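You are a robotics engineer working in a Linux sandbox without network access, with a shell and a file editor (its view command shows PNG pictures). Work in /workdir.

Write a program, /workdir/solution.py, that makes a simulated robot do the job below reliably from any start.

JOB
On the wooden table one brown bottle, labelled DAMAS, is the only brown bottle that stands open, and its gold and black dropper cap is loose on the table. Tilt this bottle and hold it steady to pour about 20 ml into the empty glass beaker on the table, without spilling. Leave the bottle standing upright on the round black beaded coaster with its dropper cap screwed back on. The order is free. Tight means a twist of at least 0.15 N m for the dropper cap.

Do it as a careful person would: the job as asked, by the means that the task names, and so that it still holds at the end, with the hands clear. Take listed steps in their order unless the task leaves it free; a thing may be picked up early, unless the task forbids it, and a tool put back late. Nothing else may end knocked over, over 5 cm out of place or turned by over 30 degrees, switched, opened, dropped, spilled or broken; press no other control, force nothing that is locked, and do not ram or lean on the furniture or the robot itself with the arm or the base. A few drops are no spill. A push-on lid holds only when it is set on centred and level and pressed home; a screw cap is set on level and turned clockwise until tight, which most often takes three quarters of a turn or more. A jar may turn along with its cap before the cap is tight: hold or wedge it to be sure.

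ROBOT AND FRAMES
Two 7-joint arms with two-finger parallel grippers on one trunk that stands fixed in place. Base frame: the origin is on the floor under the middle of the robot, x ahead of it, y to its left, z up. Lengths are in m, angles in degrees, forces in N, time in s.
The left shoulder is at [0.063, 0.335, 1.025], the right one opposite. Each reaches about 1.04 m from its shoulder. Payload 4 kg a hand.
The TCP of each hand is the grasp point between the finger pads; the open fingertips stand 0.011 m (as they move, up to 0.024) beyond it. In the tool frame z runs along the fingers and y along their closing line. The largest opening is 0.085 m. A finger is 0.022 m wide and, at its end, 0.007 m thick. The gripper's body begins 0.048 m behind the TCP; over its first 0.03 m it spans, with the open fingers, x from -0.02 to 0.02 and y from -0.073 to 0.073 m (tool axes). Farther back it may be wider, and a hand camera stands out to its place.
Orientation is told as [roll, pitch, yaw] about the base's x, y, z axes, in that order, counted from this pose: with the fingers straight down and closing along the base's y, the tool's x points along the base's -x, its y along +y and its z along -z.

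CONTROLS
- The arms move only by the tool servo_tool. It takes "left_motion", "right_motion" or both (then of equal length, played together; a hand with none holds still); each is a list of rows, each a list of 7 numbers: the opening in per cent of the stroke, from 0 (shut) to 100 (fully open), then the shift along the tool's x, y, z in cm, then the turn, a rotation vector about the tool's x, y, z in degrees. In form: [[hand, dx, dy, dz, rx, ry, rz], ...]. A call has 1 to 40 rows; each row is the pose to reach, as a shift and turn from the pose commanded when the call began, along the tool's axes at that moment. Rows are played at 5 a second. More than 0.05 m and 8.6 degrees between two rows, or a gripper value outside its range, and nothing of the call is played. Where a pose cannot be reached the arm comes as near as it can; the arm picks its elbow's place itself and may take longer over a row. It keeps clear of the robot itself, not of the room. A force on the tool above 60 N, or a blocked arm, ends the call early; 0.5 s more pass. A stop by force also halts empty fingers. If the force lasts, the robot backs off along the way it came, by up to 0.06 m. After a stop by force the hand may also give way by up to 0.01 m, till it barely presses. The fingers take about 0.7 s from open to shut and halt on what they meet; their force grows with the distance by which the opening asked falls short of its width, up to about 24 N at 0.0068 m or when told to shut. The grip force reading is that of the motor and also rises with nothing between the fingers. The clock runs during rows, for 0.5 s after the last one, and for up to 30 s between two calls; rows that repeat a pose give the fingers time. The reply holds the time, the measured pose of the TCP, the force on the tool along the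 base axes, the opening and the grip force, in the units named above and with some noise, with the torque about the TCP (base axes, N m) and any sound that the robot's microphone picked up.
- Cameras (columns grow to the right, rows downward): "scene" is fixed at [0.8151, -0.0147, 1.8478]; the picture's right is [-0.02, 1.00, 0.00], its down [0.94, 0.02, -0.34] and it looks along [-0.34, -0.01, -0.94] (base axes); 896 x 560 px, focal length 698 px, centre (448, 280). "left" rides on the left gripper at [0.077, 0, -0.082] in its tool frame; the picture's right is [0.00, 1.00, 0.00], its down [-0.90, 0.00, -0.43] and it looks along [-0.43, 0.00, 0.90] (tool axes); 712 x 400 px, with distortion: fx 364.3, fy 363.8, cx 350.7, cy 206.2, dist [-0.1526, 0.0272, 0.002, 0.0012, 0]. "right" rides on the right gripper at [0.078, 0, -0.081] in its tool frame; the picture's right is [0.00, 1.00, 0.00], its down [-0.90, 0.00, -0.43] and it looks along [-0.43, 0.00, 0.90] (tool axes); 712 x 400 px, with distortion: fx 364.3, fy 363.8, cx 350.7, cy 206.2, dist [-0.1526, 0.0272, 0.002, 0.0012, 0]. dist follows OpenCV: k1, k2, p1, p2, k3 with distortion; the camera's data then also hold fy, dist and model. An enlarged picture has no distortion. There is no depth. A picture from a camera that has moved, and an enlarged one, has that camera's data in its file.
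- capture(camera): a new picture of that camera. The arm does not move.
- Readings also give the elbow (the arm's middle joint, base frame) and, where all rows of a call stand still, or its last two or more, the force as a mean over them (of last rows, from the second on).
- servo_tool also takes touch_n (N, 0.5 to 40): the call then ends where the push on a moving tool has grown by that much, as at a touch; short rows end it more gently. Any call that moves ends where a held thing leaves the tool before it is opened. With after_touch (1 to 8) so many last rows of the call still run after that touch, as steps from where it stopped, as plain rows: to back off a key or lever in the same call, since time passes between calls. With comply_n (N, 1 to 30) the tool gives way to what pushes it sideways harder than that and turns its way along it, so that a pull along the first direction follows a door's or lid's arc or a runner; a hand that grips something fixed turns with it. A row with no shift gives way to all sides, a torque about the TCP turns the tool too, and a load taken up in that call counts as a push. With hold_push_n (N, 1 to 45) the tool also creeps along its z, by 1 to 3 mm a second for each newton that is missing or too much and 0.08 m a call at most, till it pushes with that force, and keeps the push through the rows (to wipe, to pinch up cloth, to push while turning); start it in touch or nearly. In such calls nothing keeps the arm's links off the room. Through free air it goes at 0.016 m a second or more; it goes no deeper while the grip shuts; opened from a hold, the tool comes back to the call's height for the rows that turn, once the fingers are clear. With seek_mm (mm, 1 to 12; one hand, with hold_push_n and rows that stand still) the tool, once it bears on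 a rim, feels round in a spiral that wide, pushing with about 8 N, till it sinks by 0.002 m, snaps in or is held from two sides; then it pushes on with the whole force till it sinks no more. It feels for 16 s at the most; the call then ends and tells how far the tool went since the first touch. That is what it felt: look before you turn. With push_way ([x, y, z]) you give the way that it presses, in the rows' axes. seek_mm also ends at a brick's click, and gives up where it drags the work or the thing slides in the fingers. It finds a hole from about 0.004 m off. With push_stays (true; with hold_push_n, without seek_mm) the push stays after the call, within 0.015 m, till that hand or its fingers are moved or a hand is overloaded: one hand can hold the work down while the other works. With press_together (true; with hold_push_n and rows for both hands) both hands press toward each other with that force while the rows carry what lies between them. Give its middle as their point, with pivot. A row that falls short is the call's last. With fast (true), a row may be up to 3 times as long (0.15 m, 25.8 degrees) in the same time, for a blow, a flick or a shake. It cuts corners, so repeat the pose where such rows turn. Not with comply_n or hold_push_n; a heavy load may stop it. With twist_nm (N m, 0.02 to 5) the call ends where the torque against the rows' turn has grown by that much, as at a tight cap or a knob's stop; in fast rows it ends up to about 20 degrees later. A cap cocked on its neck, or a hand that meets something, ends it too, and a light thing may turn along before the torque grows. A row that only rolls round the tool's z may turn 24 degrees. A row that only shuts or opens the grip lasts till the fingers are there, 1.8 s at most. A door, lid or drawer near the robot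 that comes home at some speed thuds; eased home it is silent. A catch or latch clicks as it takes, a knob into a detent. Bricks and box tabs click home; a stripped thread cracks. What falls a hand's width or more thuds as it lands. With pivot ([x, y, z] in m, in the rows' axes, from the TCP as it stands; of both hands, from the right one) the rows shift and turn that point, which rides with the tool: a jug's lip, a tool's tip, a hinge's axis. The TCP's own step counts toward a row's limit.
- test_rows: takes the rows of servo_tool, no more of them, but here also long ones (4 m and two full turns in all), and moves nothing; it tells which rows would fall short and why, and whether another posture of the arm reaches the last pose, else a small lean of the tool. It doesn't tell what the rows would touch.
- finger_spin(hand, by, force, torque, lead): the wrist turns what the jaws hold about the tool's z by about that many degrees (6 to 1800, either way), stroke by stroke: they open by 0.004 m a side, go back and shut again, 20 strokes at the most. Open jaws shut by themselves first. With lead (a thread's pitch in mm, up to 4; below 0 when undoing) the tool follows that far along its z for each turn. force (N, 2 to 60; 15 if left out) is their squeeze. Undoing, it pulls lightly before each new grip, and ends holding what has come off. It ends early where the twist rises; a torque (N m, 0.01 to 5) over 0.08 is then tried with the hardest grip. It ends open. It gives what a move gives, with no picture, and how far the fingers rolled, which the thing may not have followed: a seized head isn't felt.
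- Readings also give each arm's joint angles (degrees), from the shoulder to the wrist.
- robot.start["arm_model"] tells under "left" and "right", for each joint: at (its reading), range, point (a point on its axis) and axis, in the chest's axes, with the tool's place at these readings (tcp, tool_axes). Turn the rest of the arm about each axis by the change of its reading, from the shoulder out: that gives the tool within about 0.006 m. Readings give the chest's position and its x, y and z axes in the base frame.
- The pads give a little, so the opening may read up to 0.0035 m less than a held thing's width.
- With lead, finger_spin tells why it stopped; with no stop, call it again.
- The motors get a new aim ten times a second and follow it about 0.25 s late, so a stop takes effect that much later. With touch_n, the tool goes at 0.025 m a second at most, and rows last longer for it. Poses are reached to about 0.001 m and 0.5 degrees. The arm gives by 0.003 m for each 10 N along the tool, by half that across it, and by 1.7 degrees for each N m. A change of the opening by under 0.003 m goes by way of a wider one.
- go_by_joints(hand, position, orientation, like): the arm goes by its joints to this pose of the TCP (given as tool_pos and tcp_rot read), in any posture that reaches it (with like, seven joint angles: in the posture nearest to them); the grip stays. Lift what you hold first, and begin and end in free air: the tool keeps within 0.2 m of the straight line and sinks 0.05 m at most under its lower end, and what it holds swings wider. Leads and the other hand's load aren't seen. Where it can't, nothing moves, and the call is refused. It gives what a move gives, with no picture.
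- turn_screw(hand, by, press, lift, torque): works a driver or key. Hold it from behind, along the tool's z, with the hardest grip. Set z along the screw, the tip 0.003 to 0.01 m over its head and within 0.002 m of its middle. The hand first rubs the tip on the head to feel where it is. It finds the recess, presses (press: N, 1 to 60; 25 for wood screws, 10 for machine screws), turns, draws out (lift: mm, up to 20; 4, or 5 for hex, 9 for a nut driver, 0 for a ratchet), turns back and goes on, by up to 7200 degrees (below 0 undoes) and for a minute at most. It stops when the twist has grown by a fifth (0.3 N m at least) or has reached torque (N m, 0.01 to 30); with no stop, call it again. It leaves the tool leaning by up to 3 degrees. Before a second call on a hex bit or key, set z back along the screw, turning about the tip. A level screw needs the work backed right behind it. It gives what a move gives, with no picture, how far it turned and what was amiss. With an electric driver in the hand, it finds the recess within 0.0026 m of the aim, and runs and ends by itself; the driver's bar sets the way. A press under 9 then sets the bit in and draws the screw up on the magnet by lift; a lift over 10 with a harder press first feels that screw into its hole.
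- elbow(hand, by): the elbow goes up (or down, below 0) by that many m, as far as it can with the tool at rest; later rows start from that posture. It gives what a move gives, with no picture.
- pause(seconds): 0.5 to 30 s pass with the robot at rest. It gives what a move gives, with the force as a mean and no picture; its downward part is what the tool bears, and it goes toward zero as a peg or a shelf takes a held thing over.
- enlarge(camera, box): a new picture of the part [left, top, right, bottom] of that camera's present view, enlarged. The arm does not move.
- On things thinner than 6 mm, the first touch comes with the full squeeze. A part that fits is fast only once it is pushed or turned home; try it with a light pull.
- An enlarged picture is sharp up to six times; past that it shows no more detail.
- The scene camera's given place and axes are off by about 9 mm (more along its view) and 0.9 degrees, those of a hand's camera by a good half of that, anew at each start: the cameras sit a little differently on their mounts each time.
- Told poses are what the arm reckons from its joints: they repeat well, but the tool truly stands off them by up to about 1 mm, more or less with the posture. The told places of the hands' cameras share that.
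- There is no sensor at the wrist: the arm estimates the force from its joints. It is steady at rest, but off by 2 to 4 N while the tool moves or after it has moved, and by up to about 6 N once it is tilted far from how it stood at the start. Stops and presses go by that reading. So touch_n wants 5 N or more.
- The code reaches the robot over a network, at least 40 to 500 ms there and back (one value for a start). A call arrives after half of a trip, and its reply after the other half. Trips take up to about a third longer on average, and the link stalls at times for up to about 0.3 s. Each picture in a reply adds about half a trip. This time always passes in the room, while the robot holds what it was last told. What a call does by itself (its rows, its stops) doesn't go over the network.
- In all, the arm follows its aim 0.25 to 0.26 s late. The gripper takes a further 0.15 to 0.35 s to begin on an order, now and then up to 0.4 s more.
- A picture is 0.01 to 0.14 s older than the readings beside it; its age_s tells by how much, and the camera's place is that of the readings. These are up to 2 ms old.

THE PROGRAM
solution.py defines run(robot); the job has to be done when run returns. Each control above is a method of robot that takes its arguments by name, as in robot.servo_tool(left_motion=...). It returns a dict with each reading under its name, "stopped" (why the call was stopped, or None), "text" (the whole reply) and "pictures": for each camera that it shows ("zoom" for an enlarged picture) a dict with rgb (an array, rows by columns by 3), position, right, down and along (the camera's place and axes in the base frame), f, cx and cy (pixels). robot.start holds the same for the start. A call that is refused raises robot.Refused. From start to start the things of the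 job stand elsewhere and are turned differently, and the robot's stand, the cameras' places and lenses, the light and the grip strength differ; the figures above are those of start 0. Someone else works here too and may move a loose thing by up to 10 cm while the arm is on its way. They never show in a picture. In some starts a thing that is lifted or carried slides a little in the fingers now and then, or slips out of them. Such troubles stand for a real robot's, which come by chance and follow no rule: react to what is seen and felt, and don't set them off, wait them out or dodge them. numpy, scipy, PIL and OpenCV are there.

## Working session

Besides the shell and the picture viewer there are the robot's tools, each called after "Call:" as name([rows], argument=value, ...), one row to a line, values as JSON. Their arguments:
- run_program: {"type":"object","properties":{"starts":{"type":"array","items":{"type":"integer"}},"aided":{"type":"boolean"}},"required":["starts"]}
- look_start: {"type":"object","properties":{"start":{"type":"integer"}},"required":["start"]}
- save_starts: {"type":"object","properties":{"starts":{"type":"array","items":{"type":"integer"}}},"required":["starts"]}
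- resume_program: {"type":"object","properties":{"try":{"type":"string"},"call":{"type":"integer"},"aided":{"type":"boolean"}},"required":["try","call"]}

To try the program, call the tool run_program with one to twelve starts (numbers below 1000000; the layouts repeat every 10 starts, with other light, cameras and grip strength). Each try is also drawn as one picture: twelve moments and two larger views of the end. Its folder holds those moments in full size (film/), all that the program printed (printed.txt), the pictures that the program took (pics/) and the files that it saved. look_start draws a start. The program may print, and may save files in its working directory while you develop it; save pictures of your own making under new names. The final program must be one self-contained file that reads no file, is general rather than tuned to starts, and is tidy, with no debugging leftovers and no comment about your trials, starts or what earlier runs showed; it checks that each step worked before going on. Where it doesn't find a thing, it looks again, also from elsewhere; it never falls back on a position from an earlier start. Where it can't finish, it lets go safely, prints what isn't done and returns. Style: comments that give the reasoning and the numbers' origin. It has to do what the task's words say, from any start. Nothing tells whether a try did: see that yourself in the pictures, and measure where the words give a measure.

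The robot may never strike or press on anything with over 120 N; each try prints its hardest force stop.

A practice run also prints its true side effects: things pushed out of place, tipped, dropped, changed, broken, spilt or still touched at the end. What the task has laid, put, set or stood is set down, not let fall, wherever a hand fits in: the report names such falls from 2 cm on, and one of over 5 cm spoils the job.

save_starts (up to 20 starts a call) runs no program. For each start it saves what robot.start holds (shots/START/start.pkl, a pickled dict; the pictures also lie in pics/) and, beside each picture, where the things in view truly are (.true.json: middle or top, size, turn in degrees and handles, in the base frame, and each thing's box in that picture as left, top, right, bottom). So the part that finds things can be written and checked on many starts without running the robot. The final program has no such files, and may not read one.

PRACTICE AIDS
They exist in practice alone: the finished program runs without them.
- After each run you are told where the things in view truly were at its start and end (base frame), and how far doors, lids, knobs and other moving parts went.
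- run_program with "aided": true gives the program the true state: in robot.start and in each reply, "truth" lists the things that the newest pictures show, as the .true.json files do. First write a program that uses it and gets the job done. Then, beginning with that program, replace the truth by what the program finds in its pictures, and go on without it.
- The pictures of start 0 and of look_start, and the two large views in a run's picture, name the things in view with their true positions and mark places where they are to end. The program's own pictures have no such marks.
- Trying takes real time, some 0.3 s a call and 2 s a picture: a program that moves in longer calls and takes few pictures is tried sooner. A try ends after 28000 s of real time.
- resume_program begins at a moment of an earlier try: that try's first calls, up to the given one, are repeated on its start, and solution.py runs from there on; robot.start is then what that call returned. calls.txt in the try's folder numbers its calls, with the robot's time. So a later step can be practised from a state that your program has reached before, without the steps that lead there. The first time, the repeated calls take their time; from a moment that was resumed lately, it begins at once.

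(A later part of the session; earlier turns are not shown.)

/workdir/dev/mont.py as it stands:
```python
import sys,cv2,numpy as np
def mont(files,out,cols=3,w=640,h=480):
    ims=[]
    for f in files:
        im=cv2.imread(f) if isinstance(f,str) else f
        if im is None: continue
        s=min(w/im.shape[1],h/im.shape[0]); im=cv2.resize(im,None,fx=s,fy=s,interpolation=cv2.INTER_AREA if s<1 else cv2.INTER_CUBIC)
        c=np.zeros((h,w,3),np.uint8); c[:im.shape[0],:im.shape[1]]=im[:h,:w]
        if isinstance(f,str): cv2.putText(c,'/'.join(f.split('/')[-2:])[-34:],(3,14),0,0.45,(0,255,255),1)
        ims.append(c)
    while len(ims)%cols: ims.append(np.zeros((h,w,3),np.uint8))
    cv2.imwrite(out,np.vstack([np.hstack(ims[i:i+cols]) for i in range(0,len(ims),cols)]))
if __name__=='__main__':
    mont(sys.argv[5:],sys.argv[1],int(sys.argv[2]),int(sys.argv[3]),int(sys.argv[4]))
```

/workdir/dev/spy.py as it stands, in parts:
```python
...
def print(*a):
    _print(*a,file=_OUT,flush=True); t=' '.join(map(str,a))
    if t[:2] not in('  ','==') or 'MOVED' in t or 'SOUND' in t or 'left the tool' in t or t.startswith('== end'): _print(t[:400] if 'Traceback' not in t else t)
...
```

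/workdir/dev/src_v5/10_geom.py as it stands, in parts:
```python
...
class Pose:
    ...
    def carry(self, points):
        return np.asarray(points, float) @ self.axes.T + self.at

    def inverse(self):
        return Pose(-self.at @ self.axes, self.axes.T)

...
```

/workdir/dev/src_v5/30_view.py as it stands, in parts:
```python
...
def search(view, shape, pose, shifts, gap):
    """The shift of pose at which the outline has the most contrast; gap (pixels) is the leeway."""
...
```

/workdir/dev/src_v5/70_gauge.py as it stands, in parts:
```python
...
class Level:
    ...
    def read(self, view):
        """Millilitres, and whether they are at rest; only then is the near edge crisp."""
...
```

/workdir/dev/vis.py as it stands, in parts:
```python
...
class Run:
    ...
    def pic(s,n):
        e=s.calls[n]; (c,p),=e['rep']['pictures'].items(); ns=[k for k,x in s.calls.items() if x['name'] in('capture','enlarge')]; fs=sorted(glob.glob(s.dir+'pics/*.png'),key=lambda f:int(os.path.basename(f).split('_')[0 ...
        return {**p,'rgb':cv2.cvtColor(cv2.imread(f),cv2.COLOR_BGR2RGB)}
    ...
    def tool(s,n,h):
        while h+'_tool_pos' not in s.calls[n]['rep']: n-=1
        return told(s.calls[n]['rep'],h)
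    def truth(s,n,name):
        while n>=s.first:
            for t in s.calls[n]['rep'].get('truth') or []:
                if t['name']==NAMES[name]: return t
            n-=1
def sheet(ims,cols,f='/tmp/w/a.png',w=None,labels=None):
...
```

Call:
run_program(starts=[60,65,69,70,71,72,73,74,75,77,78,79], aided=true)

```text
start 60: the program ran to its end; ended at 436 s after 229 calls; force stops 0; side effects: essence damas tipped; picture: runs/018_start60/film.png
truly, at the start (base frame, m): dropper bottle middle [0.77, 0.05, 1.003], turned -90.0 degrees; glass beaker middle [0.679, -0.158, 0.977], turned -172.0 degrees; beaded black coaster middle [0.601, -0.026, 0.951], turned 81.0 degrees; dropper cap middle [0.677, 0.11, 0.955], turned -90.0 degrees
truly, at the end (base frame, m): dropper bottle middle [0.624, 0.182, 0.963], turned 11.0 degrees; glass beaker middle [0.679, -0.158, 0.977], turned -172.0 degrees; beaded black coaster middle [0.601, -0.026, 0.951], turned 81.0 degrees; short plastic pipette middle [0.833, -0.244, 0.945], turned 16.0 degrees; short plastic pipette middle [0.876, -0.247, 0.945], turned 6.0 degrees; dropper cap middle [0.627, 0.161, 0.962], turned 6.0 degrees; long glass funnel middle [0.915, -0.151, 1.043], turned -90.0 degrees; diploma card middle [1.035, -0.262, 0.94], turned -2.0 degrees; small glass funnel middle [0.925, -0.089, 0.985], turned -90.0 degrees
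layout 0
INJECT prepare
  [24 56s] beaker MOVED [45.6 66.4  0.5]
The beaker holds about 24 ml.
INJECT take_cap
Trying again, as the capped bottle has slipped in the right hand.
   stop 199 stopped in row 8 (right hand): the held thing left the tool; the commanded pose is now the measured one 
Trying again, as the capped bottle has slipped in the right hand.
Not done: standing the bottle on the coaster. The reason: can't get a steady look at the capped bottle.
== end after call 229, t=436, wall=1534, began 22:00:34

start 65: the program ran to its end; ended at 330 s after 123 calls; force stops 0; side effects: none; picture: runs/018_start65/film.png
truly, at the start (base frame, m): dropper bottle middle [0.638, 0.15, 1.003], turned -19.0 degrees; glass beaker middle [0.647, -0.253, 0.977], turned -175.0 degrees; beaded black coaster middle [0.682, -0.127, 0.951], turned -90.0 degrees; dropper cap middle [0.677, 0.06, 0.955], turned -90.0 degrees
truly, at the end (base frame, m): dropper bottle middle [0.691, -0.123, 1.01], turned -2.0 degrees; glass beaker middle [0.647, -0.253, 0.977], turned -175.0 degrees; beaded black coaster middle [0.682, -0.127, 0.951], turned -90.0 degrees; dropper cap middle [0.691, -0.123, 1.031], turned 82.0 degrees; short plastic pipette middle [0.833, -0.294, 0.945], turned 16.0 degrees; long glass funnel middle [0.915, -0.201, 1.043], turned -90.0 degrees; small glass funnel middle [0.925, -0.139, 0.985], turned -90.0 degrees; short plastic pipette middle [0.876, -0.297, 0.945], turned 6.0 degrees; small glass funnel middle [0.856, 0.116, 0.985], turned -90.0 degrees; short plastic pipette middle [0.8, 0.181, 0.945], turned 178.0 degrees
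layout 5
Trying again, as the bottle has slipped in the right hand.
Done: the bottle stands capped on the coaster.
== end after call 122, t=330, wall=934, began 22:02:17

start 69: the program ran to its end; ended at 306 s after 143 calls; force stops 0; side effects: none; picture: runs/018_start69/film.png
truly, at the start (base frame, m): dropper bottle middle [0.688, 0.051, 1.003], turned -159.0 degrees; glass beaker middle [0.86, -0.1, 0.977], turned -90.0 degrees; beaded black coaster middle [0.673, -0.1, 0.951], turned 6.0 degrees; dropper cap middle [0.727, 0.11, 0.955], turned -90.0 degrees
truly, at the end (base frame, m): dropper bottle middle [0.672, -0.099, 1.01], turned 171.0 degrees; glass beaker middle [0.86, -0.1, 0.977], turned -90.0 degrees; beaded black coaster middle [0.673, -0.1, 0.951], turned 6.0 degrees; dropper cap middle [0.672, -0.099, 1.031], turned 19.0 degrees; short plastic pipette middle [0.883, -0.244, 0.945], turned 16.0 degrees; short plastic pipette middle [0.926, -0.247, 0.945], turned 6.0 degrees; long glass funnel middle [0.965, -0.151, 1.043], turned -90.0 degrees; small glass funnel middle [0.975, -0.089, 0.985], turned -90.0 degrees
layout 9
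INJECT prepare
INJECT centre_cap
Trying again, as the cap has slipped in the left hand.
Done: the bottle stands capped on the coaster.
== end after call 143, t=305, wall=867, began 21:59:10

start 70: the program ran to its end; ended at 364 s after 193 calls; force stops 0; side effects: none; picture: runs/018_start70/film.png
truly, at the start (base frame, m): dropper bottle middle [0.77, 0.05, 1.003], turned -90.0 degrees; glass beaker middle [0.679, -0.158, 0.977], turned -172.0 degrees; beaded black coaster middle [0.601, -0.026, 0.951], turned 81.0 degrees; dropper cap middle [0.677, 0.11, 0.955], turned -90.0 degrees
truly, at the end (base frame, m): dropper bottle middle [0.604, -0.021, 1.01], turned -72.0 degrees; glass beaker middle [0.679, -0.158, 0.977], turned -172.0 degrees; beaded black coaster middle [0.601, -0.026, 0.951], turned 81.0 degrees; dropper cap middle [0.604, -0.021, 1.031], turned 19.0 degrees; short plastic pipette middle [0.833, -0.244, 0.945], turned 16.0 degrees; long glass funnel middle [0.915, -0.151, 1.043], turned -90.0 degrees; small glass funnel middle [0.925, -0.089, 0.985], turned -90.0 degrees; short plastic pipette middle [0.876, -0.247, 0.945], turned 6.0 degrees
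layout 0
INJECT prepare
  [24 54s] beaker MOVED [45.3 70.6 -0.1]
The beaker holds about 20 ml.
INJECT take_cap
Done: the bottle stands capped on the coaster.
== end after call 193, t=364, wall=1405, began 22:00:32

start 71: the program ran to its end; ended at 525 s after 274 calls; force stops 0; side effects: none; picture: runs/018_start71/film.png
truly, at the start (base frame, m): dropper bottle middle [0.667, 0.172, 1.003], turned -86.0 degrees; glass beaker middle [0.81, -0.1, 0.977], turned -90.0 degrees; beaded black coaster middle [0.602, -0.055, 0.951], turned 91.0 degrees; dropper cap middle [0.677, 0.11, 0.955], turned -90.0 degrees
truly, at the end (base frame, m): dropper bottle middle [0.603, -0.052, 1.01], turned -63.0 degrees; glass beaker middle [0.81, -0.1, 0.977], turned -90.0 degrees; beaded black coaster middle [0.602, -0.055, 0.951], turned 91.0 degrees; dropper cap middle [0.603, -0.052, 1.031], turned 35.0 degrees; short plastic pipette middle [0.833, -0.244, 0.945], turned 16.0 degrees; long glass funnel middle [0.915, -0.151, 1.043], turned -90.0 degrees; short plastic pipette middle [0.876, -0.247, 0.945], turned 6.0 degrees; small glass funnel middle [0.925, -0.089, 0.985], turned -90.0 degrees
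layout 1
Trying again, as the bottle has slipped in the right hand.
Trying again, as the bottle has slipped in the right hand.
INJECT read_level
  [101 166s] level MOVED [] [ 1.  -1.5 -0.2]
Trying again, as the bottle has slipped in the right hand.
The beaker holds about 19 ml.
Done: the bottle stands capped on the coaster.
== end after call 274, t=525, wall=1903, began 21:59:11

start 72: the program ran to its end; ended at 424 s after 231 calls; force stops 0; side effects: none; picture: runs/018_start72/film.png
truly, at the start (base frame, m): dropper bottle middle [0.77, 0.1, 1.003], turned -90.0 degrees; glass beaker middle [0.81, -0.05, 0.977], turned -90.0 degrees; beaded black coaster middle [0.602, -0.007, 0.951], turned 6.0 degrees; dropper cap middle [0.677, 0.16, 0.955], turned -90.0 degrees
truly, at the end (base frame, m): dropper bottle middle [0.605, -0.003, 1.01], turned -73.0 degrees; glass beaker middle [0.81, -0.05, 0.977], turned -90.0 degrees; beaded black coaster middle [0.602, -0.007, 0.951], turned 6.0 degrees; dropper cap middle [0.605, -0.003, 1.031], turned 32.0 degrees; short plastic pipette middle [0.833, -0.194, 0.945], turned 16.0 degrees; long glass funnel middle [0.915, -0.101, 1.043], turned -90.0 degrees; short plastic pipette middle [0.876, -0.197, 0.945], turned 6.0 degrees; small glass funnel middle [0.925, -0.039, 0.985], turned -90.0 degrees
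layout 2
INJECT read_level
Trying again, as the bottle has slipped in the right hand.
The beaker holds about 21 ml.
Done: the bottle stands capped on the coaster.
== end after call 231, t=424, wall=1683, began 21:59:09

start 73: the program ran to its end; ended at 257 s after 131 calls; force stops 0; side effects: none; picture: runs/018_start73/film.png
truly, at the start (base frame, m): dropper bottle middle [0.77, 0.05, 1.003], turned -90.0 degrees; glass beaker middle [0.81, -0.1, 0.977], turned -90.0 degrees; beaded black coaster middle [0.633, -0.05, 0.951], turned 84.0 degrees; dropper cap middle [0.677, 0.11, 0.955], turned -90.0 degrees
truly, at the end (base frame, m): dropper bottle middle [0.639, -0.044, 1.01], turned -73.0 degrees; glass beaker middle [0.81, -0.1, 0.977], turned -90.0 degrees; beaded black coaster middle [0.633, -0.05, 0.951], turned 84.0 degrees; dropper cap middle [0.639, -0.044, 1.031], turned -72.0 degrees; short plastic pipette middle [0.833, -0.244, 0.945], turned 16.0 degrees; long glass funnel middle [0.915, -0.151, 1.043], turned -90.0 degrees; short plastic pipette middle [0.876, -0.247, 0.945], turned 6.0 degrees; small glass funnel middle [0.925, -0.089, 0.985], turned -90.0 degrees; small glass funnel middle [0.856, 0.166, 0.985], turned -90.0 degrees
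layout 3
Trying again, as the bottle has slipped in the right hand.
INJECT take_cap
Trying again, as the cap has slipped in the left hand.
Done: the bottle stands capped on the coaster.
== end after call 131, t=257, wall=977, began 22:00:35

start 74: the program ran to its end; ended at 297 s after 139 calls; force stops 0; side effects: none; picture: runs/018_start74/film.png
truly, at the start (base frame, m): dropper bottle middle [0.676, 0.074, 1.003], turned -27.0 degrees; glass beaker middle [0.86, -0.05, 0.977], turned -90.0 degrees; beaded black coaster middle [0.683, -0.062, 0.951], turned -72.0 degrees
truly, at the end (base frame, m): dropper bottle middle [0.689, -0.055, 1.01], turned -27.0 degrees; glass beaker middle [0.86, -0.05, 0.977], turned -90.0 degrees; beaded black coaster middle [0.683, -0.062, 0.951], turned -72.0 degrees; dropper cap middle [0.689, -0.055, 1.031], turned 7.0 degrees; short plastic pipette middle [0.883, -0.194, 0.945], turned 16.0 degrees; short plastic pipette middle [0.926, -0.197, 0.945], turned 6.0 degrees; long glass funnel middle [0.965, -0.101, 1.043], turned -90.0 degrees; small glass funnel middle [0.975, -0.039, 0.985], turned -90.0 degrees
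layout 4
Trying again, as the bottle has slipped in the right hand.
INJECT lift_bottle
Done: the bottle stands capped on the coaster.
== end after call 139, t=297, wall=794, began 22:02:17

start 75: the program ran to its end; ended at 340 s after 121 calls; force stops 0; side effects: none; picture: runs/018_start75/film.png
truly, at the start (base frame, m): dropper bottle middle [0.638, 0.15, 1.003], turned -19.0 degrees; glass beaker middle [0.647, -0.253, 0.977], turned -175.0 degrees; beaded black coaster middle [0.682, -0.127, 0.951], turned -90.0 degrees; dropper cap middle [0.677, 0.06, 0.955], turned -90.0 degrees
truly, at the end (base frame, m): dropper bottle middle [0.694, -0.124, 1.01], turned -57.0 degrees; glass beaker middle [0.647, -0.253, 0.977], turned -175.0 degrees; beaded black coaster middle [0.682, -0.127, 0.951], turned -90.0 degrees; dropper cap middle [0.694, -0.124, 1.032], turned 85.0 degrees; short plastic pipette middle [0.833, -0.294, 0.945], turned 16.0 degrees; long glass funnel middle [0.915, -0.201, 1.043], turned -90.0 degrees; small glass funnel middle [0.925, -0.139, 0.985], turned -90.0 degrees; short plastic pipette middle [0.876, -0.297, 0.945], turned 6.0 degrees; small glass funnel middle [0.856, 0.116, 0.985], turned -90.0 degrees; short plastic pipette middle [0.8, 0.181, 0.945], turned 178.0 degrees; long glass funnel middle [0.925, 0.113, 1.045], turned -90.0 degrees
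layout 5
Trying again, as the bottle has slipped in the right hand.
Done: the bottle stands capped on the coaster.
== end after call 121, t=340, wall=1236, began 22:00:35

start 77: the program ran to its end; ended at 254 s after 92 calls; force stops 0; side effects: none; picture: runs/018_start77/film.png
truly, at the start (base frame, m): dropper bottle middle [0.82, 0.05, 1.003], turned -90.0 degrees; glass beaker middle [0.86, -0.1, 0.977], turned -90.0 degrees; beaded black coaster middle [0.678, -0.088, 0.951], turned 8.0 degrees; dropper cap middle [0.727, 0.11, 0.955], turned -90.0 degrees
truly, at the end (base frame, m): dropper bottle middle [0.68, -0.084, 1.01], turned -72.0 degrees; glass beaker middle [0.86, -0.1, 0.977], turned -90.0 degrees; beaded black coaster middle [0.678, -0.088, 0.951], turned 8.0 degrees; dropper cap middle [0.68, -0.084, 1.031], turned 41.0 degrees; short plastic pipette middle [0.883, -0.244, 0.945], turned 16.0 degrees; short plastic pipette middle [0.926, -0.247, 0.945], turned 6.0 degrees; long glass funnel middle [0.965, -0.151, 1.043], turned -90.0 degrees; small glass funnel middle [0.975, -0.089, 0.985], turned -90.0 degrees
layout 7
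INJECT measure_cap
Done: the bottle stands capped on the coaster.
== end after call 92, t=253, wall=952, began 22:02:05

start 78: the program ran to its end; ended at 275 s after 143 calls; force stops 0; side effects: none; picture: runs/018_start78/film.png
truly, at the start (base frame, m): dropper bottle middle [0.82, 0.05, 1.003], turned -90.0 degrees; glass beaker middle [0.716, -0.202, 0.977], turned -65.0 degrees; beaded black coaster middle [0.66, -0.061, 0.951], turned 70.0 degrees; dropper cap middle [0.727, 0.11, 0.955], turned -90.0 degrees
truly, at the end (base frame, m): dropper bottle middle [0.66, -0.057, 1.01], turned -50.0 degrees; glass beaker middle [0.716, -0.202, 0.977], turned -65.0 degrees; beaded black coaster middle [0.66, -0.061, 0.951], turned 70.0 degrees; dropper cap middle [0.66, -0.057, 1.031], turned 68.0 degrees; short plastic pipette middle [0.883, -0.244, 0.945], turned 16.0 degrees; long glass funnel middle [0.965, -0.151, 1.043], turned -90.0 degrees; short plastic pipette middle [0.926, -0.247, 0.945], turned 6.0 degrees; small glass funnel middle [0.975, -0.089, 0.985], turned -90.0 degrees
layout 8
INJECT lift_bottle
Trying again, as the capped bottle has slipped in the right hand.
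Done: the bottle stands capped on the coaster.
== end after call 143, t=275, wall=831, began 21:59:10

start 79: the program ran to its end; ended at 311 s after 143 calls; force stops 0; side effects: none; picture: runs/018_start79/film.png
truly, at the start (base frame, m): dropper bottle middle [0.688, 0.051, 1.003], turned -159.0 degrees; glass beaker middle [0.86, -0.1, 0.977], turned -90.0 degrees; beaded black coaster middle [0.673, -0.1, 0.951], turned 6.0 degrees; dropper cap middle [0.727, 0.11, 0.955], turned -90.0 degrees
truly, at the end (base frame, m): dropper bottle middle [0.672, -0.097, 1.01], turned -179.0 degrees; glass beaker middle [0.86, -0.1, 0.977], turned -90.0 degrees; beaded black coaster middle [0.673, -0.1, 0.951], turned 6.0 degrees; dropper cap middle [0.672, -0.097, 1.031], turned 63.0 degrees; short plastic pipette middle [0.883, -0.244, 0.945], turned 16.0 degrees; short plastic pipette middle [0.926, -0.247, 0.945], turned 6.0 degrees; long glass funnel middle [0.965, -0.151, 1.043], turned -90.0 degrees; small glass funnel middle [0.975, -0.089, 0.985], turned -90.0 degrees
layout 9
INJECT prepare
INJECT centre_cap
Trying again, as the cap has slipped in the left hand.
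Done: the bottle stands capped on the coaster.
== end after call 143, t=310, wall=1048, began 22:02:18
```

```bash
cd /workdir; cut -c1-230 runs/018_start60/spy.txt | grep -v "^  \[.*check_load right bottle True" | tail -75
```

```text
== prepare after call 0, t=0, wall=0
INJECT prepare
  [1 0s] note {'bottle': array([-29. ,  -3. ,   0.5]), 'beaker': array([-33. ,  -6. ,  -0.5]), 'coaster': array([-34. ,  -4. ,  -0.5]), 'cap': array([-38.5,  -3.3,  -0.5])}
== pour after call 5, t=14, wall=30
  [12 38s] note {'bottle': array([-29. ,  -3. ,   1.5])}
  [11 38s] sight right bottle True err [-0.4 -0.6  1.5] sup [[0.28, 0.02, 0.21], [0.63, 0.82, 0.62], [0.63, 0.81, 0.61]] at [0.7696 0.0494 0.941 ]  cpu 0.44
  [14 41s] sight right bottle True err [ 0.2 -0.8  1.5] sup [[0.54, 0.78, 0.63], [0.54, 0.78, 0.62], [0.54, 0.78, 0.63]] at [0.7702 0.0492 0.941 ]  cpu 0.16
  [24 56s] beaker MOVED [45.6 66.4  0.5]
  [30 75s] note {'beaker': array([-4.4, -3.6,  0.5])}
  [39 97s] beaker [ 2.  -1.4  0.5] [ 0.681  -0.1594  0.9392]
  [43 103s] tilt 67.94 level 0.0 0.0c(0.00 0.10 0.07)
  [46 107s] tilt 73.02 level 0.0 0.0c(0.01 0.10 0.07)
  [49 111s] tilt 76.34 level 0.0 0.0c(0.00 0.10 0.07)
  [52 115s] tilt 79.04 level 0.0 0.0c(0.00 0.10 0.07)
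  [55 118s] tilt 80.99 level 0.0 0.0c(0.01 0.10 0.08)
  [58 122s] tilt 82.44 level 0.0 0.0c(0.00 0.10 0.07)
  [61 125s] tilt 83.76 level 0.0 0.0c(0.01 0.10 0.08)
  [64 128s] tilt 84.78 level 0.0 0.0c(0.01 0.10 0.07)
  [67 132s] tilt 85.80 level 2.7 2.7(0.07 0.09 0.06)
  [81 156s] tilt 87.00 level 9.9 8.6(0.11 0.16 0.06) 9.9(0.11 0.04 0.07) 8.4(0.11 0.06 0.05) 9.9(0.12 0.04 0.06) 8.3(0.11 0.07 0.05) 9.9(0.11 0.04 0.06)
  [86 163s] tilt 88.22 level 17.4 15.6(0.15 0.09 0.04) 17.4c(0.14 0.16 0.10)
  [89 166s] tilt 88.22 level 17.0 17.0c(0.17 0.23 0.13)
  [92 169s] tilt 88.41 level 17.2 17.2c(0.17 0.24 0.13)
  [95 172s] tilt 88.78 level 17.6 17.6c(0.17 0.26 0.13)
  [100 179s] tilt 89.14 level 18.5 21.5(0.14 0.12 0.12) 18.5c(0.16 0.26 0.12)
  [107 189s] tilt 89.51 level 24.2 25.1(0.11 0.08 0.12) 26.9(0.10 0.06 0.11) 24.2c(0.13 0.21 0.12)
  [109 194s] tilt 0.21 level 24.2 24.2c(0.11 0.22 0.13)
The beaker holds about 24 ml.
== park_bottle after call 109, t=194, wall=1017
  [114 209s] note {'cap': array([-0.9,  0.2,  0.5]), 'coaster': array([ 5. , -0. ,  0.5])}
   stop 119 stopped in row 17 (right hand): the force on the tool change 
  [123 228s] sight right bottle True err [ 0.6 -0.6  1.5] sup [[0.81, 0.77, 0.58], [0.81, 0.77, 0.58], [0.81, 0.77, 0.58]] at [0.6036 0.2554 0.941 ]  cpu 0.15
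== fit_cap after call 125, t=233, wall=1116
INJECT take_cap
  [129 240s] sight left cap False err [ 25.6 -69.3   0.5] sup [[0.23, 0.04, 0.09, 0.01], [0.13, 0.36, 0.2, 0.03], [0.15, 0.08, 0.15, 0.12]] at [0.6693 0.0251 0.9555]  cpu 0.79
  [131 243s] note {'cap': array([-10. ,  -0.9,   0.5])}
  [133 246s] sight left cap True err [-0.  -0.5  0.5] sup [[0.75, 0.76, 0.17, 0.67], [0.71, 0.76, 0.17, 0.67], [0.67, 0.76, 0.19, 0.67]] at [0.6402 0.1095 0.9555]  cpu 0.76
  [135 248s] sight left cap True err [-0.1 -1.   0.5] sup [[0.77, 0.88, 0.35, 0.77], [0.77, 0.88, 0.35, 0.77], [0.32, 0.13, 0.11, 0.03]] at [0.6401 0.109  0.9555]  cpu 1.04
  [148 272s] hanging_cap (array([ 0.2, -0.5,  0.1]), np.float64(1.4)) 1
  [152 278s] sight right bottle True err [ 0.1 -1.1  1.5] sup [[0.86, 0.7, 0.62], [0.86, 0.7, 0.62], [0.86, 0.7, 0.62]] at [0.6031 0.2549 0.941 ]  cpu 0.12
  [154 280s] sight right bottle True err [ 0.3 -0.4  1.5] sup [[0.82, 0.71, 0.56], [0.82, 0.71, 0.56], [0.82, 0.7, 0.56]] at [0.6033 0.2556 0.941 ]  cpu 0.15
  [158 285s] sight left bottle True err [-0.1 -0.1  1.5] sup [[0.59, 0.8, 0.52], [0.59, 0.8, 0.52], [0.59, 0.8, 0.52]] at [0.6029 0.2559 0.941 ]  cpu 0.15
  [162 293s] tube_offset [-0.5  0.3  0. ] [ 0.  0. 54.]
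  [163 293s] tube_offset [ 0.1  0.1 -0. ] [ 0.  0. 54.]
   stop 164 stopped in row 18 (left hand): the force on the tool changed 
== screw_cap after call 166, t=300, wall=1281
   stop 169 the twist at the wrist rose to the torque asked for 346.0
  [172 352s] collar_height 120.3 [ 0.  0. 21.]
== shelve_bottle after call 172, t=352, wall=1376
  [176 363s] note {'coaster': array([4. , 1. , 0.5]), 'beaker': array([-2. ,  1. ,  0.5])}
  [178 366s] check_load right capped bottle True err [-0.6 -3.7  0.3] sup [[0.1, 0.1, 0.27, 0.0, 0.0], [0.2, 0.26, 0.02, 0.24, 0.18], [0.36, 0.15, 0.74, 0.28, 0.52]] at [0.6044 0.2562 0.9448] lean 0.1/5 cpu 0.20
Trying again, as the capped bottle has slipped in the right hand.
   stop 179 stopped in row 6 (right hand): the force on the tool changed 
   stop 181 stopped in row 6 (right hand): the force on the tool changed 
== shelve_bottle after call 184, t=376, wall=1420
  [188 380s] note {'coaster': array([4. , 1. , 0.5]), 'beaker': array([-2. ,  1. ,  0.5])}
  [191 384s] sight right capped bottle True err [ 0.3 -0.9  1.5] sup [[0.72, 0.47, 0.6, 0.36, 0.54], [0.72, 0.46, 0.57, 0.36, 0.54], [0.72, 0.46, 0.57, 0.36, 0.56]] at [0.6073 0.2641 0.941 ]  cpu 0.15
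  [193 386s] sight right capped bottle True err [ 0.5 -0.7  1.5] sup [[0.71, 0.52, 0.74, 0.31, 0.43], [0.71, 0.52, 0.74, 0.31, 0.43], [0.71, 0.52, 0.74, 0.31, 0.43]] at [0.6075 0.2643 0.941 ]  cpu 0.19
  [196 391s] check_load right capped bottle True err [-0.6 -0.5  1.5] sup [[0.66, 0.34, 0.5, 0.49, 0.05], [0.66, 0.34, 0.5, 0.49, 0.05], [0.57, 0.34, 0.52, 0.47, 0.06]] at [0.6074 0.2645 0.941 ] lean 0.0/0 cpu 0.24
  [198 394s] check_load right capped bottle True err [-0.3 -0.6  0.8] sup [[0.67, 0.4, 0.51, 0.46, 0.05], [0.67, 0.4, 0.51, 0.46, 0.05], [0.67, 0.39, 0.5, 0.47, 0.06]] at [0.6077 0.2644 0.9813] lean 0.0/0 cpu 0.19
   stop 199 stopped in row 8 (right hand): the held thing left the tool; the commanded pose is now the measured one 
Trying again, as the capped bottle has slipped in the right hand.
  [208 412s] note {'capped bottle': array([ 212.6, -518.6,   41.5])}
== shelve_bottle after call 208, t=412, wall=1485
  [212 417s] note {'coaster': array([3. , 1. , 0.5]), 'beaker': array([-3. ,  1. ,  0.5])}
  [215 421s] sight right capped bottle False err [ 212.6 -518.6   41.5] sup [[0.02, 0.07, 0.06, 0.01, 0.17], [0.06, 0.14, 0.01, 0.09, 0.02], [0.06, 0.15, 0.42, 0.16, 0.2]] at [ 0.8366 -0.3366  0.941 ]  cpu 0.14
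  [217 423s] note {'capped bottle': array([ 212.6, -518.6,   41.5])}
  [219 425s] sight right capped bottle False err [ 212.6 -518.6   41.5] sup [[0.01, 0.07, 0.09, 0.16, 0.09], [0.04, 0.14, 0.06, 0.09, 0.03], [0.14, 0.14, 0.41, 0.02, 0.16]] at [ 0.8366 -0.3366  0.941 ]  cpu 0.13
  [221 427s] note {'capped bottle': array([ 212.6, -518.6,   41.5])}
  [223 430s] sight right capped bottle False err [ 212.6 -518.6   41.5] sup [[0.01, 0.08, 0.09, 0.03, 0.13], [0.06, 0.16, 0.05, 0.19, 0.04], [0.07, 0.13, 0.41, 0.2, 0.18]] at [ 0.8366 -0.3366  0.941 ]  cpu 0.14
  [225 432s] note {'capped bottle': array([ 212.6, -518.6,   41.5])}
  [227 434s] sight right capped bottle False err [ 212.6 -518.6   41.5] sup [[0.08, 0.06, 0.1, 0.12, 0.09], [0.07, 0.12, 0.08, 0.11, 0.03], [0.13, 0.12, 0.4, 0.22, 0.17]] at [ 0.8366 -0.3366  0.941 ]  cpu 0.14
  [229 436s] note {'capped bottle': array([ 212.6, -518.6,   41.5])}
Not done: standing the bottle on the coaster. The reason: can't get a steady look at the capped bottle.
== end after call 229, t=436, wall=1534, began 22:00:34
```

View /workdir/runs/018_start60/film.png

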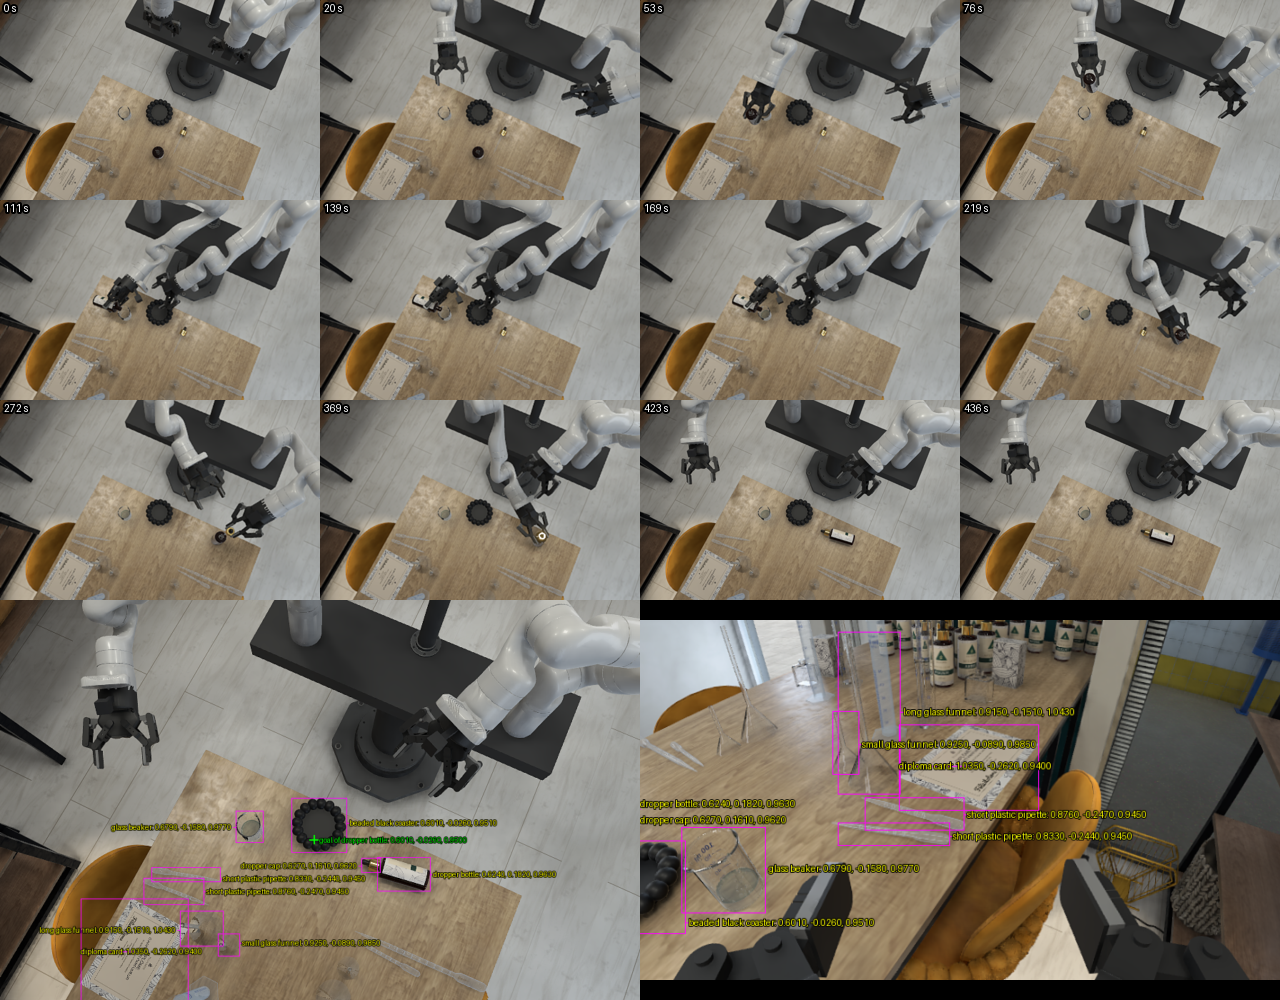

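```bash
cd /workdir; python3 - <<'EOF'
import glob,re
for d in sorted(glob.glob('runs/01[5678]_*')):
    s=open(d+'/spy.txt').read()
    r=re.findall(r'\[(\d+) (\d+)s\] tilt ([\d.]+) level ([\d.]+)',s)
    r=[(int(t),float(a),float(l)) for n,t,a,l in r if float(l)>0 and float(a)>60]
    if r: print(d[5:],' '.join(f'{a:.2f}:{l:.1f}' for t,a,l in r[-9:]), '->',re.findall(r'holds about (\d+)',s))
EOF
echo; grep -h "left the tool" runs/01[2-8]_*/spy.txt -l | head -20
```

```text
016_start44 85.36:2.3 86.69:2.9 87.98:15.6 88.17:15.8 88.54:17.9 89.19:21.4 -> ['22']
016_start45 86.79:6.3 87.84:14.0 88.56:16.0 89.02:19.0 -> ['19']
016_start46 85.77:2.5 86.74:2.5 87.84:0.9 88.88:18.7 89.38:23.7 -> ['21']
016_start47 85.50:2.5 86.51:2.9 88.09:13.1 88.46:17.4 88.65:17.8 89.11:18.8 89.48:22.4 -> ['22']
016_start48 86.88:8.8 87.44:14.2 88.58:18.3 88.58:18.3 88.58:19.2 -> ['19']
016_start49 84.96:2.9 85.76:2.9 86.90:4.7 87.83:12.4 88.72:16.9 89.24:21.9 -> ['19']
016_start50 86.80:2.2 87.67:12.6 88.62:17.4 89.15:19.2 -> ['19']
016_start51 85.58:2.0 86.99:9.3 87.93:15.8 88.49:16.9 88.49:19.0 -> ['19']
016_start52 85.47:2.3 86.91:4.5 87.80:15.3 88.19:15.4 88.84:18.1 89.21:19.0 -> ['19']
016_start53 85.65:2.9 86.84:8.6 87.74:15.1 88.73:18.1 88.74:18.8 88.74:21.9 -> ['19']
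016_start54 85.84:2.0 86.57:7.0 87.95:12.7 88.87:18.1 88.77:20.3 -> ['20']
016_start55 85.90:3.4 86.87:10.4 87.87:14.5 88.36:16.2 88.71:16.7 89.23:18.8 89.23:21.2 -> ['21']
017_start60 86.61:7.5 87.90:13.8 88.46:16.9 89.03:19.7 -> ['20']
017_start61 85.80:3.4 86.72:10.2 68.31:13.3 84.95:13.3 85.82:13.3 86.28:13.3 87.16:13.6 88.03:17.2 88.39:19.6 -> ['19']
017_start62 85.49:2.9 86.83:9.5 67.87:11.3 85.38:11.3 86.37:11.3 87.18:11.3 88.26:16.7 88.91:19.2 -> ['20']
018_start60 85.80:2.7 87.00:9.9 88.22:17.4 88.22:17.0 88.41:17.2 88.78:17.6 89.14:18.5 89.51:24.2 -> ['24']
018_start70 85.55:2.5 87.01:9.5 87.84:15.4 88.25:19.6 -> ['20']
018_start71 86.85:17.0 87.19:17.0 87.72:17.0 87.94:17.0 88.38:17.9 88.38:17.9 88.71:17.9 88.94:18.8 89.20:19.2 -> ['19']
018_start72 86.95:16.7 86.95:16.7 87.53:16.7 87.89:16.7 87.89:16.7 88.57:16.7 88.96:17.0 89.18:17.8 89.54:20.8 -> ['21']

runs/015_start36/spy.txt
runs/017_start60/spy.txt
runs/017_start65/spy.txt
runs/018_start60/spy.txt
```

```bash
cd /workdir; python3 - <<'EOF'
exec(open('/workdir/dev/vis.py').read())
R=Run('018_start60')
print(R.truth(107,'beaker')); print(R.truth(107,'bottle'))
ims=[];lab=[]
b=[e for e in R.events if e['name']=='@beaker'][-1]
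ns=[n for n,e in R.calls.items() if e['name']=='enlarge' and 84<n<110]
print(ns)
for n in [ns[k] for k in (1,4,6,9,-1)]+[39]:
    p=R.pic(n); im=cv2.rotate(p['rgb'][...,::-1].copy(),cv2.ROTATE_180); ims.append(im); lab.append(n)
sheet(ims,3,labels=lab)
for n in range(176,201):
    e=R.calls[n]; r=e['rep']
    if 'right_tool_pos' in r: print(n,e['name'],len(e['args'].get('right_motion',[])),r['time_s'],r['right_tool_pos'],r['right_tcp_rot'],r['right_width'],r['right_grip_force'],r['right_wrist_force'])
EOF
```

```text
{'name': 'glass beaker', 'centre': [0.679, -0.158, 0.977], 'size': [0.054, 0.054, 0.073], 'yaw': -172.0, 'tilt': 0, 'foot_top_z': [0.94, 1.013]}
{'name': 'dropper bottle', 'centre': [0.682, -0.229, 1.047], 'size': [0.048, 0.048, 0.127], 'yaw': -175.0, 'tilt': 89, 'foot_top_z': [1.015, 1.079]}
[86, 89, 92, 95, 98, 100, 103, 105, 107, 109]
177 servo_tool 7 366.4 [0.6008, 0.2516, 1.0426] [0.6, 83.9, -124.3] 0.0439 40.3 [1.4, 3.6, 1.4]
179 servo_tool 12 368.8 [0.6003, 0.2518, 1.0392] [0.9, 84.0, -124.0] 0.0439 40.5 [2.5, 2.5, 4.7]
180 pause 0 369.9 [0.6003, 0.2518, 1.0392] [0.9, 84.0, -124.0] 0.0439 40.8 [2.5, 2.6, 4.5]
181 servo_tool 10 371.7 [0.6001, 0.2518, 1.0391] [0.8, 84.0, -124.1] 0.0439 40.2 [1.6, 1.5, 5.0]
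182 pause 0 372.9 [0.6001, 0.2518, 1.0391] [0.8, 84.0, -124.1] 0.0439 40.2 [1.7, 1.5, 4.8]
183 servo_tool 1 374.4 [0.6, 0.2519, 1.039] [0.8, 83.9, -124.1] 0.0853 0.1 [2.2, 0.8, 4.3]
184 servo_tool 6 376.2 [0.5599, 0.1941, 1.0461] [0.8, 83.9, -124.1] 0.0853 0.2 [1.9, 2.7, 4.2]
185 servo_tool 0 377.7 [0.5603, 0.1944, 1.0465] [0.9, 83.9, -124.0] 0.0853 0.0 [1.5, 2.7, 3.7]
186 go_by_joints 0 378.7 [0.5603, 0.1944, 1.0464] [0.9, 83.9, -124.0] 0.0853 0.1 [2.3, 2.5, 2.8]
187 servo_tool 0 380.1 [0.5603, 0.1943, 1.0465] [0.9, 83.9, -124.0] 0.0853 0.0 [2.0, 2.0, 2.8]
189 servo_tool 1 381.8 [0.5603, 0.1943, 1.0464] [0.9, 83.9, -124.0] 0.0853 0.1 [2.1, 1.7, 3.0]
190 servo_tool 7 384.0 [0.4944, 0.1938, 1.0613] [-0.5, 75.2, -150.7] 0.0853 0.0 [1.3, 1.1, 2.9]
192 servo_tool 5 386.1 [0.5536, 0.2329, 1.0242] [1.5, 75.1, -148.5] 0.0853 0.1 [0.5, 1.3, 2.4]
194 servo_tool 9 389.0 [0.6071, 0.2643, 1.0083] [0.1, 74.8, -149.9] 0.0853 0.0 [-0.3, 0.4, 2.6]
195 servo_tool 1 391.1 [0.6068, 0.2642, 1.0082] [0.1, 74.8, -149.9] 0.0473 40.1 [0.4, 0.3, 3.4]
197 servo_tool 7 393.7 [0.6071, 0.2641, 1.0485] [0.0, 74.8, -150.0] 0.0473 40.2 [0.0, 1.0, -0.5]
199 servo_tool 19 396.4 [0.606, 0.1766, 1.0958] [-0.8, 74.9, -148.1] 0.0 33.5 [1.5, 0.7, 2.9]
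200 pause 0 397.6 [0.6051, 0.179, 1.0955] [-0.8, 74.9, -148.0] 0.0 33.4 [0.8, 0.8, 2.5]
```

View /tmp/w/a.png

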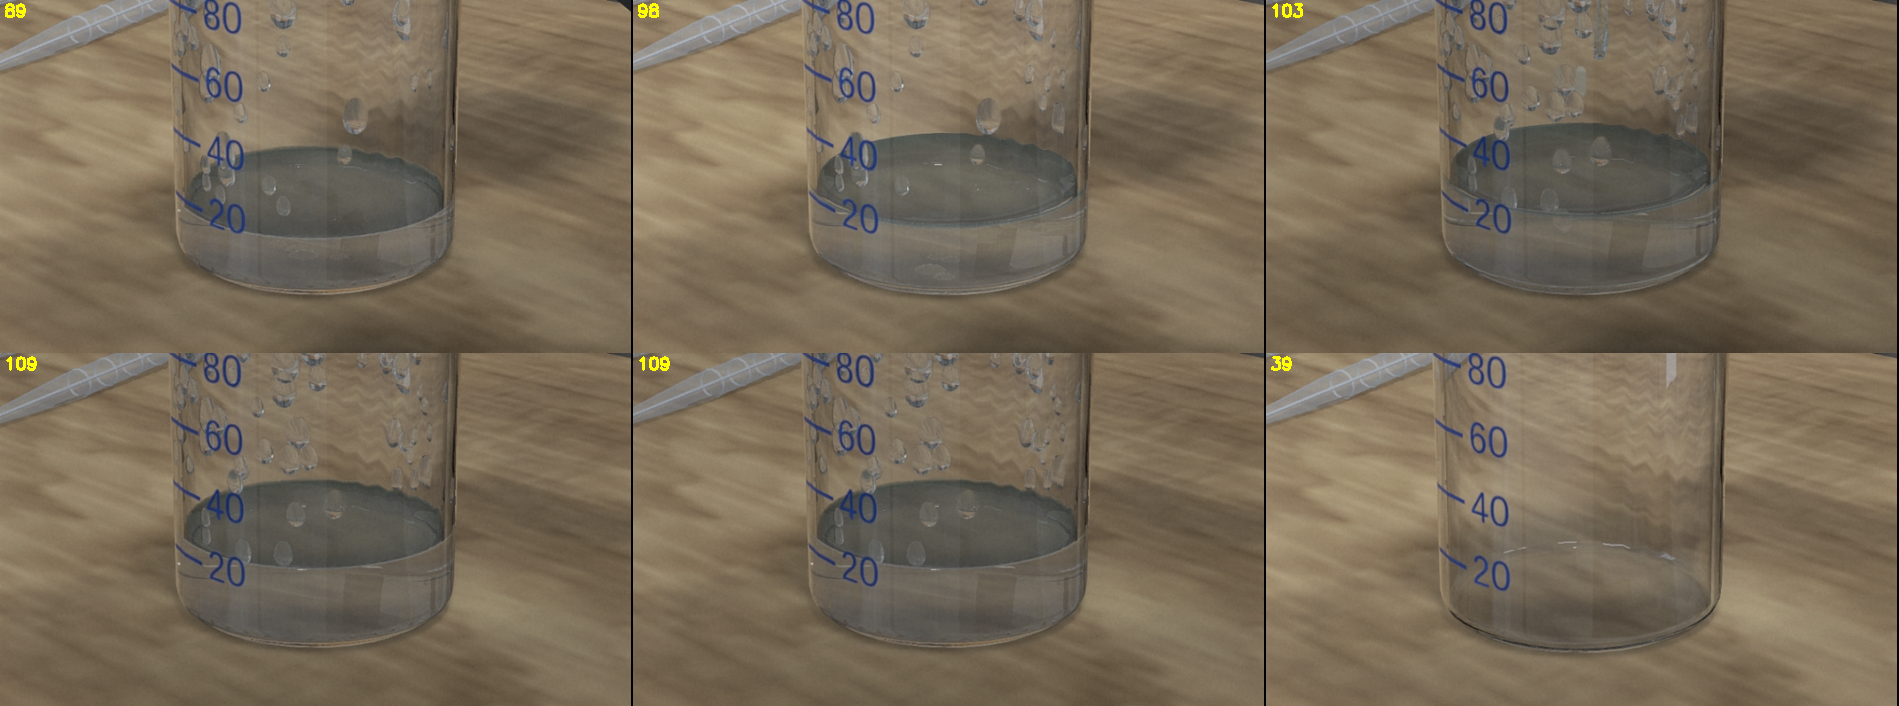

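```bash
cd /workdir; python3 - <<'EOF'
import glob,re
n=0
for d in sorted(glob.glob('runs/01[2-8]_*')):
    try: L=open(d+'/spy.txt').read().split('\n')
    except: continue
    n+=1; step=''; out=[]
    for i,l in enumerate(L):
        if l.startswith('== '): step=l.split()[1]
        if 'left the tool' in l: out.append(f'{step}:OUT')
        if l.startswith('Trying again'):
            prev=[x for x in L[max(i-3,0):i] if 'check_load' in x]
            m=re.search(r'check_load \w+ ([a-z ]+?) (True|False).* at \[(.*?)\] lean ([\d.]+)/(\w+)',prev[-1]) if prev else None
            out.append(f'{step}:{l.split("as the ")[1].split(" has")[0]}'+(f'({m[2][0]} z{float(m[3].split()[2])-0.94:.3f} t{m[5]})' if m else ''))
    if out: print(d[5:],' '.join(out))
print(n)
EOF
grep -n -B6 -A3 "left the tool" runs/015_start36/spy.txt | cut -c1-200
```

```text
015_start24 park_bottle:bottle(T z-0.003 t2)
015_start35 park_bottle:bottle(F z0.041 t0)
015_start36 park_bottle:OUT park_bottle:bottle(T z0.040 t0)
015_start41 park_bottle:bottle(T z0.008 t0)
016_start54 park_bottle:bottle(T z0.010 t7)
017_start60 pour:bottle(T z-0.001 t0) shelve_bottle:capped bottle(T z0.007 t2) shelve_bottle:capped bottle(T z0.042 t0) shelve_bottle:OUT shelve_bottle:OUT
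017_start62 pour:bottle
017_start63 fit_cap:cap
017_start65 shelve_bottle:OUT shelve_bottle:capped bottle(T z0.039 t0)
017_start68 shelve_bottle:capped bottle(T z-0.000 t4) shelve_bottle:capped bottle(T z0.004 t0)
018_start60 shelve_bottle:capped bottle(T z0.005 t5) shelve_bottle:OUT shelve_bottle:capped bottle(T z0.041 t0)
018_start65 park_bottle:bottle(T z0.014 t0)
018_start69 fit_cap:cap(T z0.001 t0)
018_start71 pour:bottle(T z0.005 t0) pour:bottle(T z0.006 t1) pour:bottle(T z0.135 t7)
018_start72 pour:bottle
018_start73 park_bottle:bottle(T z0.000 t1) fit_cap:cap
018_start74 park_bottle:bottle(T z-0.002 t0)
018_start75 park_bottle:bottle(T z-0.002 t1)
018_start78 shelve_bottle:capped bottle(T z0.041 t0)
018_start79 fit_cap:cap(T z0.001 t0)
46
4-== park_bottle after call 5, t=15, wall=29
5-  [8 19s] sight right bottle True err [-0.1 -0.3  0.6] sup [[0.8, 0.81, 0.62], [0.8, 0.81, 0.62], [0.8, 0.81, 0.62]] at [0.6339 0.0807 0.9401]  cpu 0.16
6-  [10 21s] sight right bottle True err [ 0.  -0.3  0.6] sup [[0.71, 0.79, 0.63], [0.71, 0.79, 0.63], [0.71, 0.79, 0.63]] at [0.634  0.0807 0.9401]  cpu 0.19
7-  [13 27s] check_load right bottle True err [ 0.3 -0.5 -0.4] sup [[0.47, 0.56, 0.38], [0.47, 0.56, 0.38], [0.56, 0.74, 0.15]] at [0.6343 0.0805 0.9401] lean 0.0/0 cpu 0.66
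8-  [15 30s] check_load right bottle True err [ 0.2 -0.8  0.7] sup [[0.49, 0.59, 0.39], [0.48, 0.58, 0.41], [0.47, 0.58, 0.49]] at [0.6342 0.0802 0.9802] lean 0.0/0 cpu 0.63
9-  [19 47s] note {'cap': array([ -0. , -11.7,  -0.4]), 'coaster': 'missing'}
10:   stop 20 stopped in row 13 (right hand): the held thing left the tool; the commanded pose is now the measured one 
11-Trying again, as the bottle has slipped in the right hand.
12-  [29 67s] note {'bottle': array([2.9, 2.7, 0.6])}
13-== park_bottle after call 29, t=67, wall=128
```

```bash
cd /workdir; cat > /tmp/w/q19.py <<'EOF'
exec(open('/workdir/dev/vis.py').read())
# how the true bottle sits relative to the hand, call by call, wherever the truth was refreshed while it is gripped
for d in sorted(glob.glob('runs/01[5-8]_*')):
    R=Run(d[5:]); prev=None; out=[]
    for n in sorted(R.calls):
        e=R.calls[n]; r=e['rep']
        if 'right_width' in r: w=r['right_width']; g=r['right_grip_force']; t_s=r['time_s']
        t=[t for t in r.get('truth') or [] if t['name']=='dropper bottle']
        if g<20: prev=None; continue
        if not t: continue
        T=R.tool(n,'right'); rel=T.inverse().carry(t[0]['centre'])*1000
        if prev is not None and np.linalg.norm(rel-prev[1])>5:
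            out.append(f'  {prev[0]}->{n} t={t_s:.0f} slid {np.round(rel-prev[1])} foot z {1000*(t[0]["foot_top_z"][0]-0.94):.0f} (was {prev[2]:.0f}) tilt {t[0]["tilt"]} w {w}')
        prev=(n,rel,1000*(t[0]["foot_top_z"][0]-0.94))
    if out: print(d[5:]); print('\n'.join(out))
EOF
python3 /tmp/w/q19.py
```

```text
015_start24
  13->14 t=31 slid [-36.   1.  22.] foot z 0 (was 0) tilt 2 w 0.0441
015_start35
  13->14 t=31 slid [-39.  -0.   9.] foot z 0 (was 0) tilt 0 w 0.0446
015_start36
  19->20 t=51 slid [-79.  62. -40.] foot z 0 (was 40) tilt 0 w 0.0
015_start41
  13->14 t=29 slid [-26.  -0.   7.] foot z 12 (was 0) tilt 0 w 0.0435
016_start54
  108->109 t=206 slid [-16.   1.  -1.] foot z 57 (was 82) tilt 7 w 0.0436
  134->135 t=252 slid [-6.  0. -0.] foot z 18 (was 40) tilt 2 w 0.0436
017_start60
  16->17 t=47 slid [-36.   0.  16.] foot z 0 (was 0) tilt 0 w 0.0439
  38->39 t=79 slid [-5. -0. -1.] foot z 79 (was 85) tilt 2 w 0.0437
  182->183 t=366 slid [-32.   0.  15.] foot z 5 (was 0) tilt 2 w 0.0445
  204->205 t=399 slid [-43. -27.  42.] foot z -10 (was 40) tilt 52 w 0.0239
  205->206 t=400 slid [-25.   1.  23.] foot z -10 (was -10) tilt 71 w 0.0
  207->208 t=403 slid [-38.   1.  10.] foot z -10 (was -10) tilt 71 w 0.0
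  208->209 t=407 slid [  -0.  242. -155.] foot z -10 (was -10) tilt 71 w 0.0
  209->210 t=412 slid [ 43.  -1. -11.] foot z -10 (was -10) tilt 72 w 0.0
  210->211 t=417 slid [35.  1. -7.] foot z -10 (was -10) tilt 72 w 0.0
017_start65
  111->112 t=316 slid [-52.  -5.  18.] foot z -3 (was 40) tilt 18 w 0.0396
  113->114 t=318 slid [-5.  4. -2.] foot z 32 (was -3) tilt 8 w 0.0276
017_start68
  75->76 t=204 slid [-37.  -0.  11.] foot z -1 (was 0) tilt 4 w 0.044
  95->96 t=236 slid [-33.  -0.   7.] foot z 5 (was 0) tilt 0 w 0.0468
018_start60
  19->20 t=53 slid [-6.  1. -0.] foot z 77 (was 40) tilt 3 w 0.0437
  176->177 t=366 slid [-34.  -1.   8.] foot z 2 (was 0) tilt 5 w 0.0439
  198->199 t=396 slid [-119.    6.   50.] foot z -10 (was 40) tilt 91 w 0.0
018_start65
  14->15 t=29 slid [-22.   0.   7.] foot z 16 (was 0) tilt 0 w 0.046
  109->110 t=315 slid [-12.   0.  -0.] foot z 17 (was 40) tilt 5 w 0.0436
018_start70
  19->20 t=51 slid [-7. -0.  1.] foot z 75 (was 39) tilt 5 w 0.0435
  94->95 t=173 slid [-8. -1.  0.] foot z 10 (was 146) tilt 9 w 0.0435
018_start71
  17->18 t=49 slid [-32.  -0.   9.] foot z 6 (was 0) tilt 0 w 0.0441
  36->37 t=78 slid [-28.  -0.  20.] foot z 7 (was 0) tilt 1 w 0.0441
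  101->102 t=172 slid [-7.  1.  0.] foot z 71 (was 73) tilt 5 w 0.0437
  106->107 t=190 slid [-6.  0. -0.] foot z 131 (was 111) tilt 7 w 0.0437
018_start72
  157->158 t=264 slid [-9. -1. -1.] foot z 137 (was 83) tilt 5 w 0.0437
  219->220 t=411 slid [-8.  0. -1.] foot z 23 (was 40) tilt 3 w 0.0437
018_start73
  14->15 t=27 slid [-36.   0.  10.] foot z 1 (was 0) tilt 1 w 0.044
  119->120 t=243 slid [-10.  -0.  -1.] foot z 20 (was 40) tilt 4 w 0.0437
018_start74
  22->23 t=53 slid [-35.  -0.  23.] foot z 0 (was 0) tilt 0 w 0.044
  127->128 t=281 slid [-8.  1. -1.] foot z 23 (was 27) tilt 4 w 0.0436
018_start75
  14->15 t=30 slid [-29.  -1.  11.] foot z 8 (was 0) tilt 1 w 0.046
```

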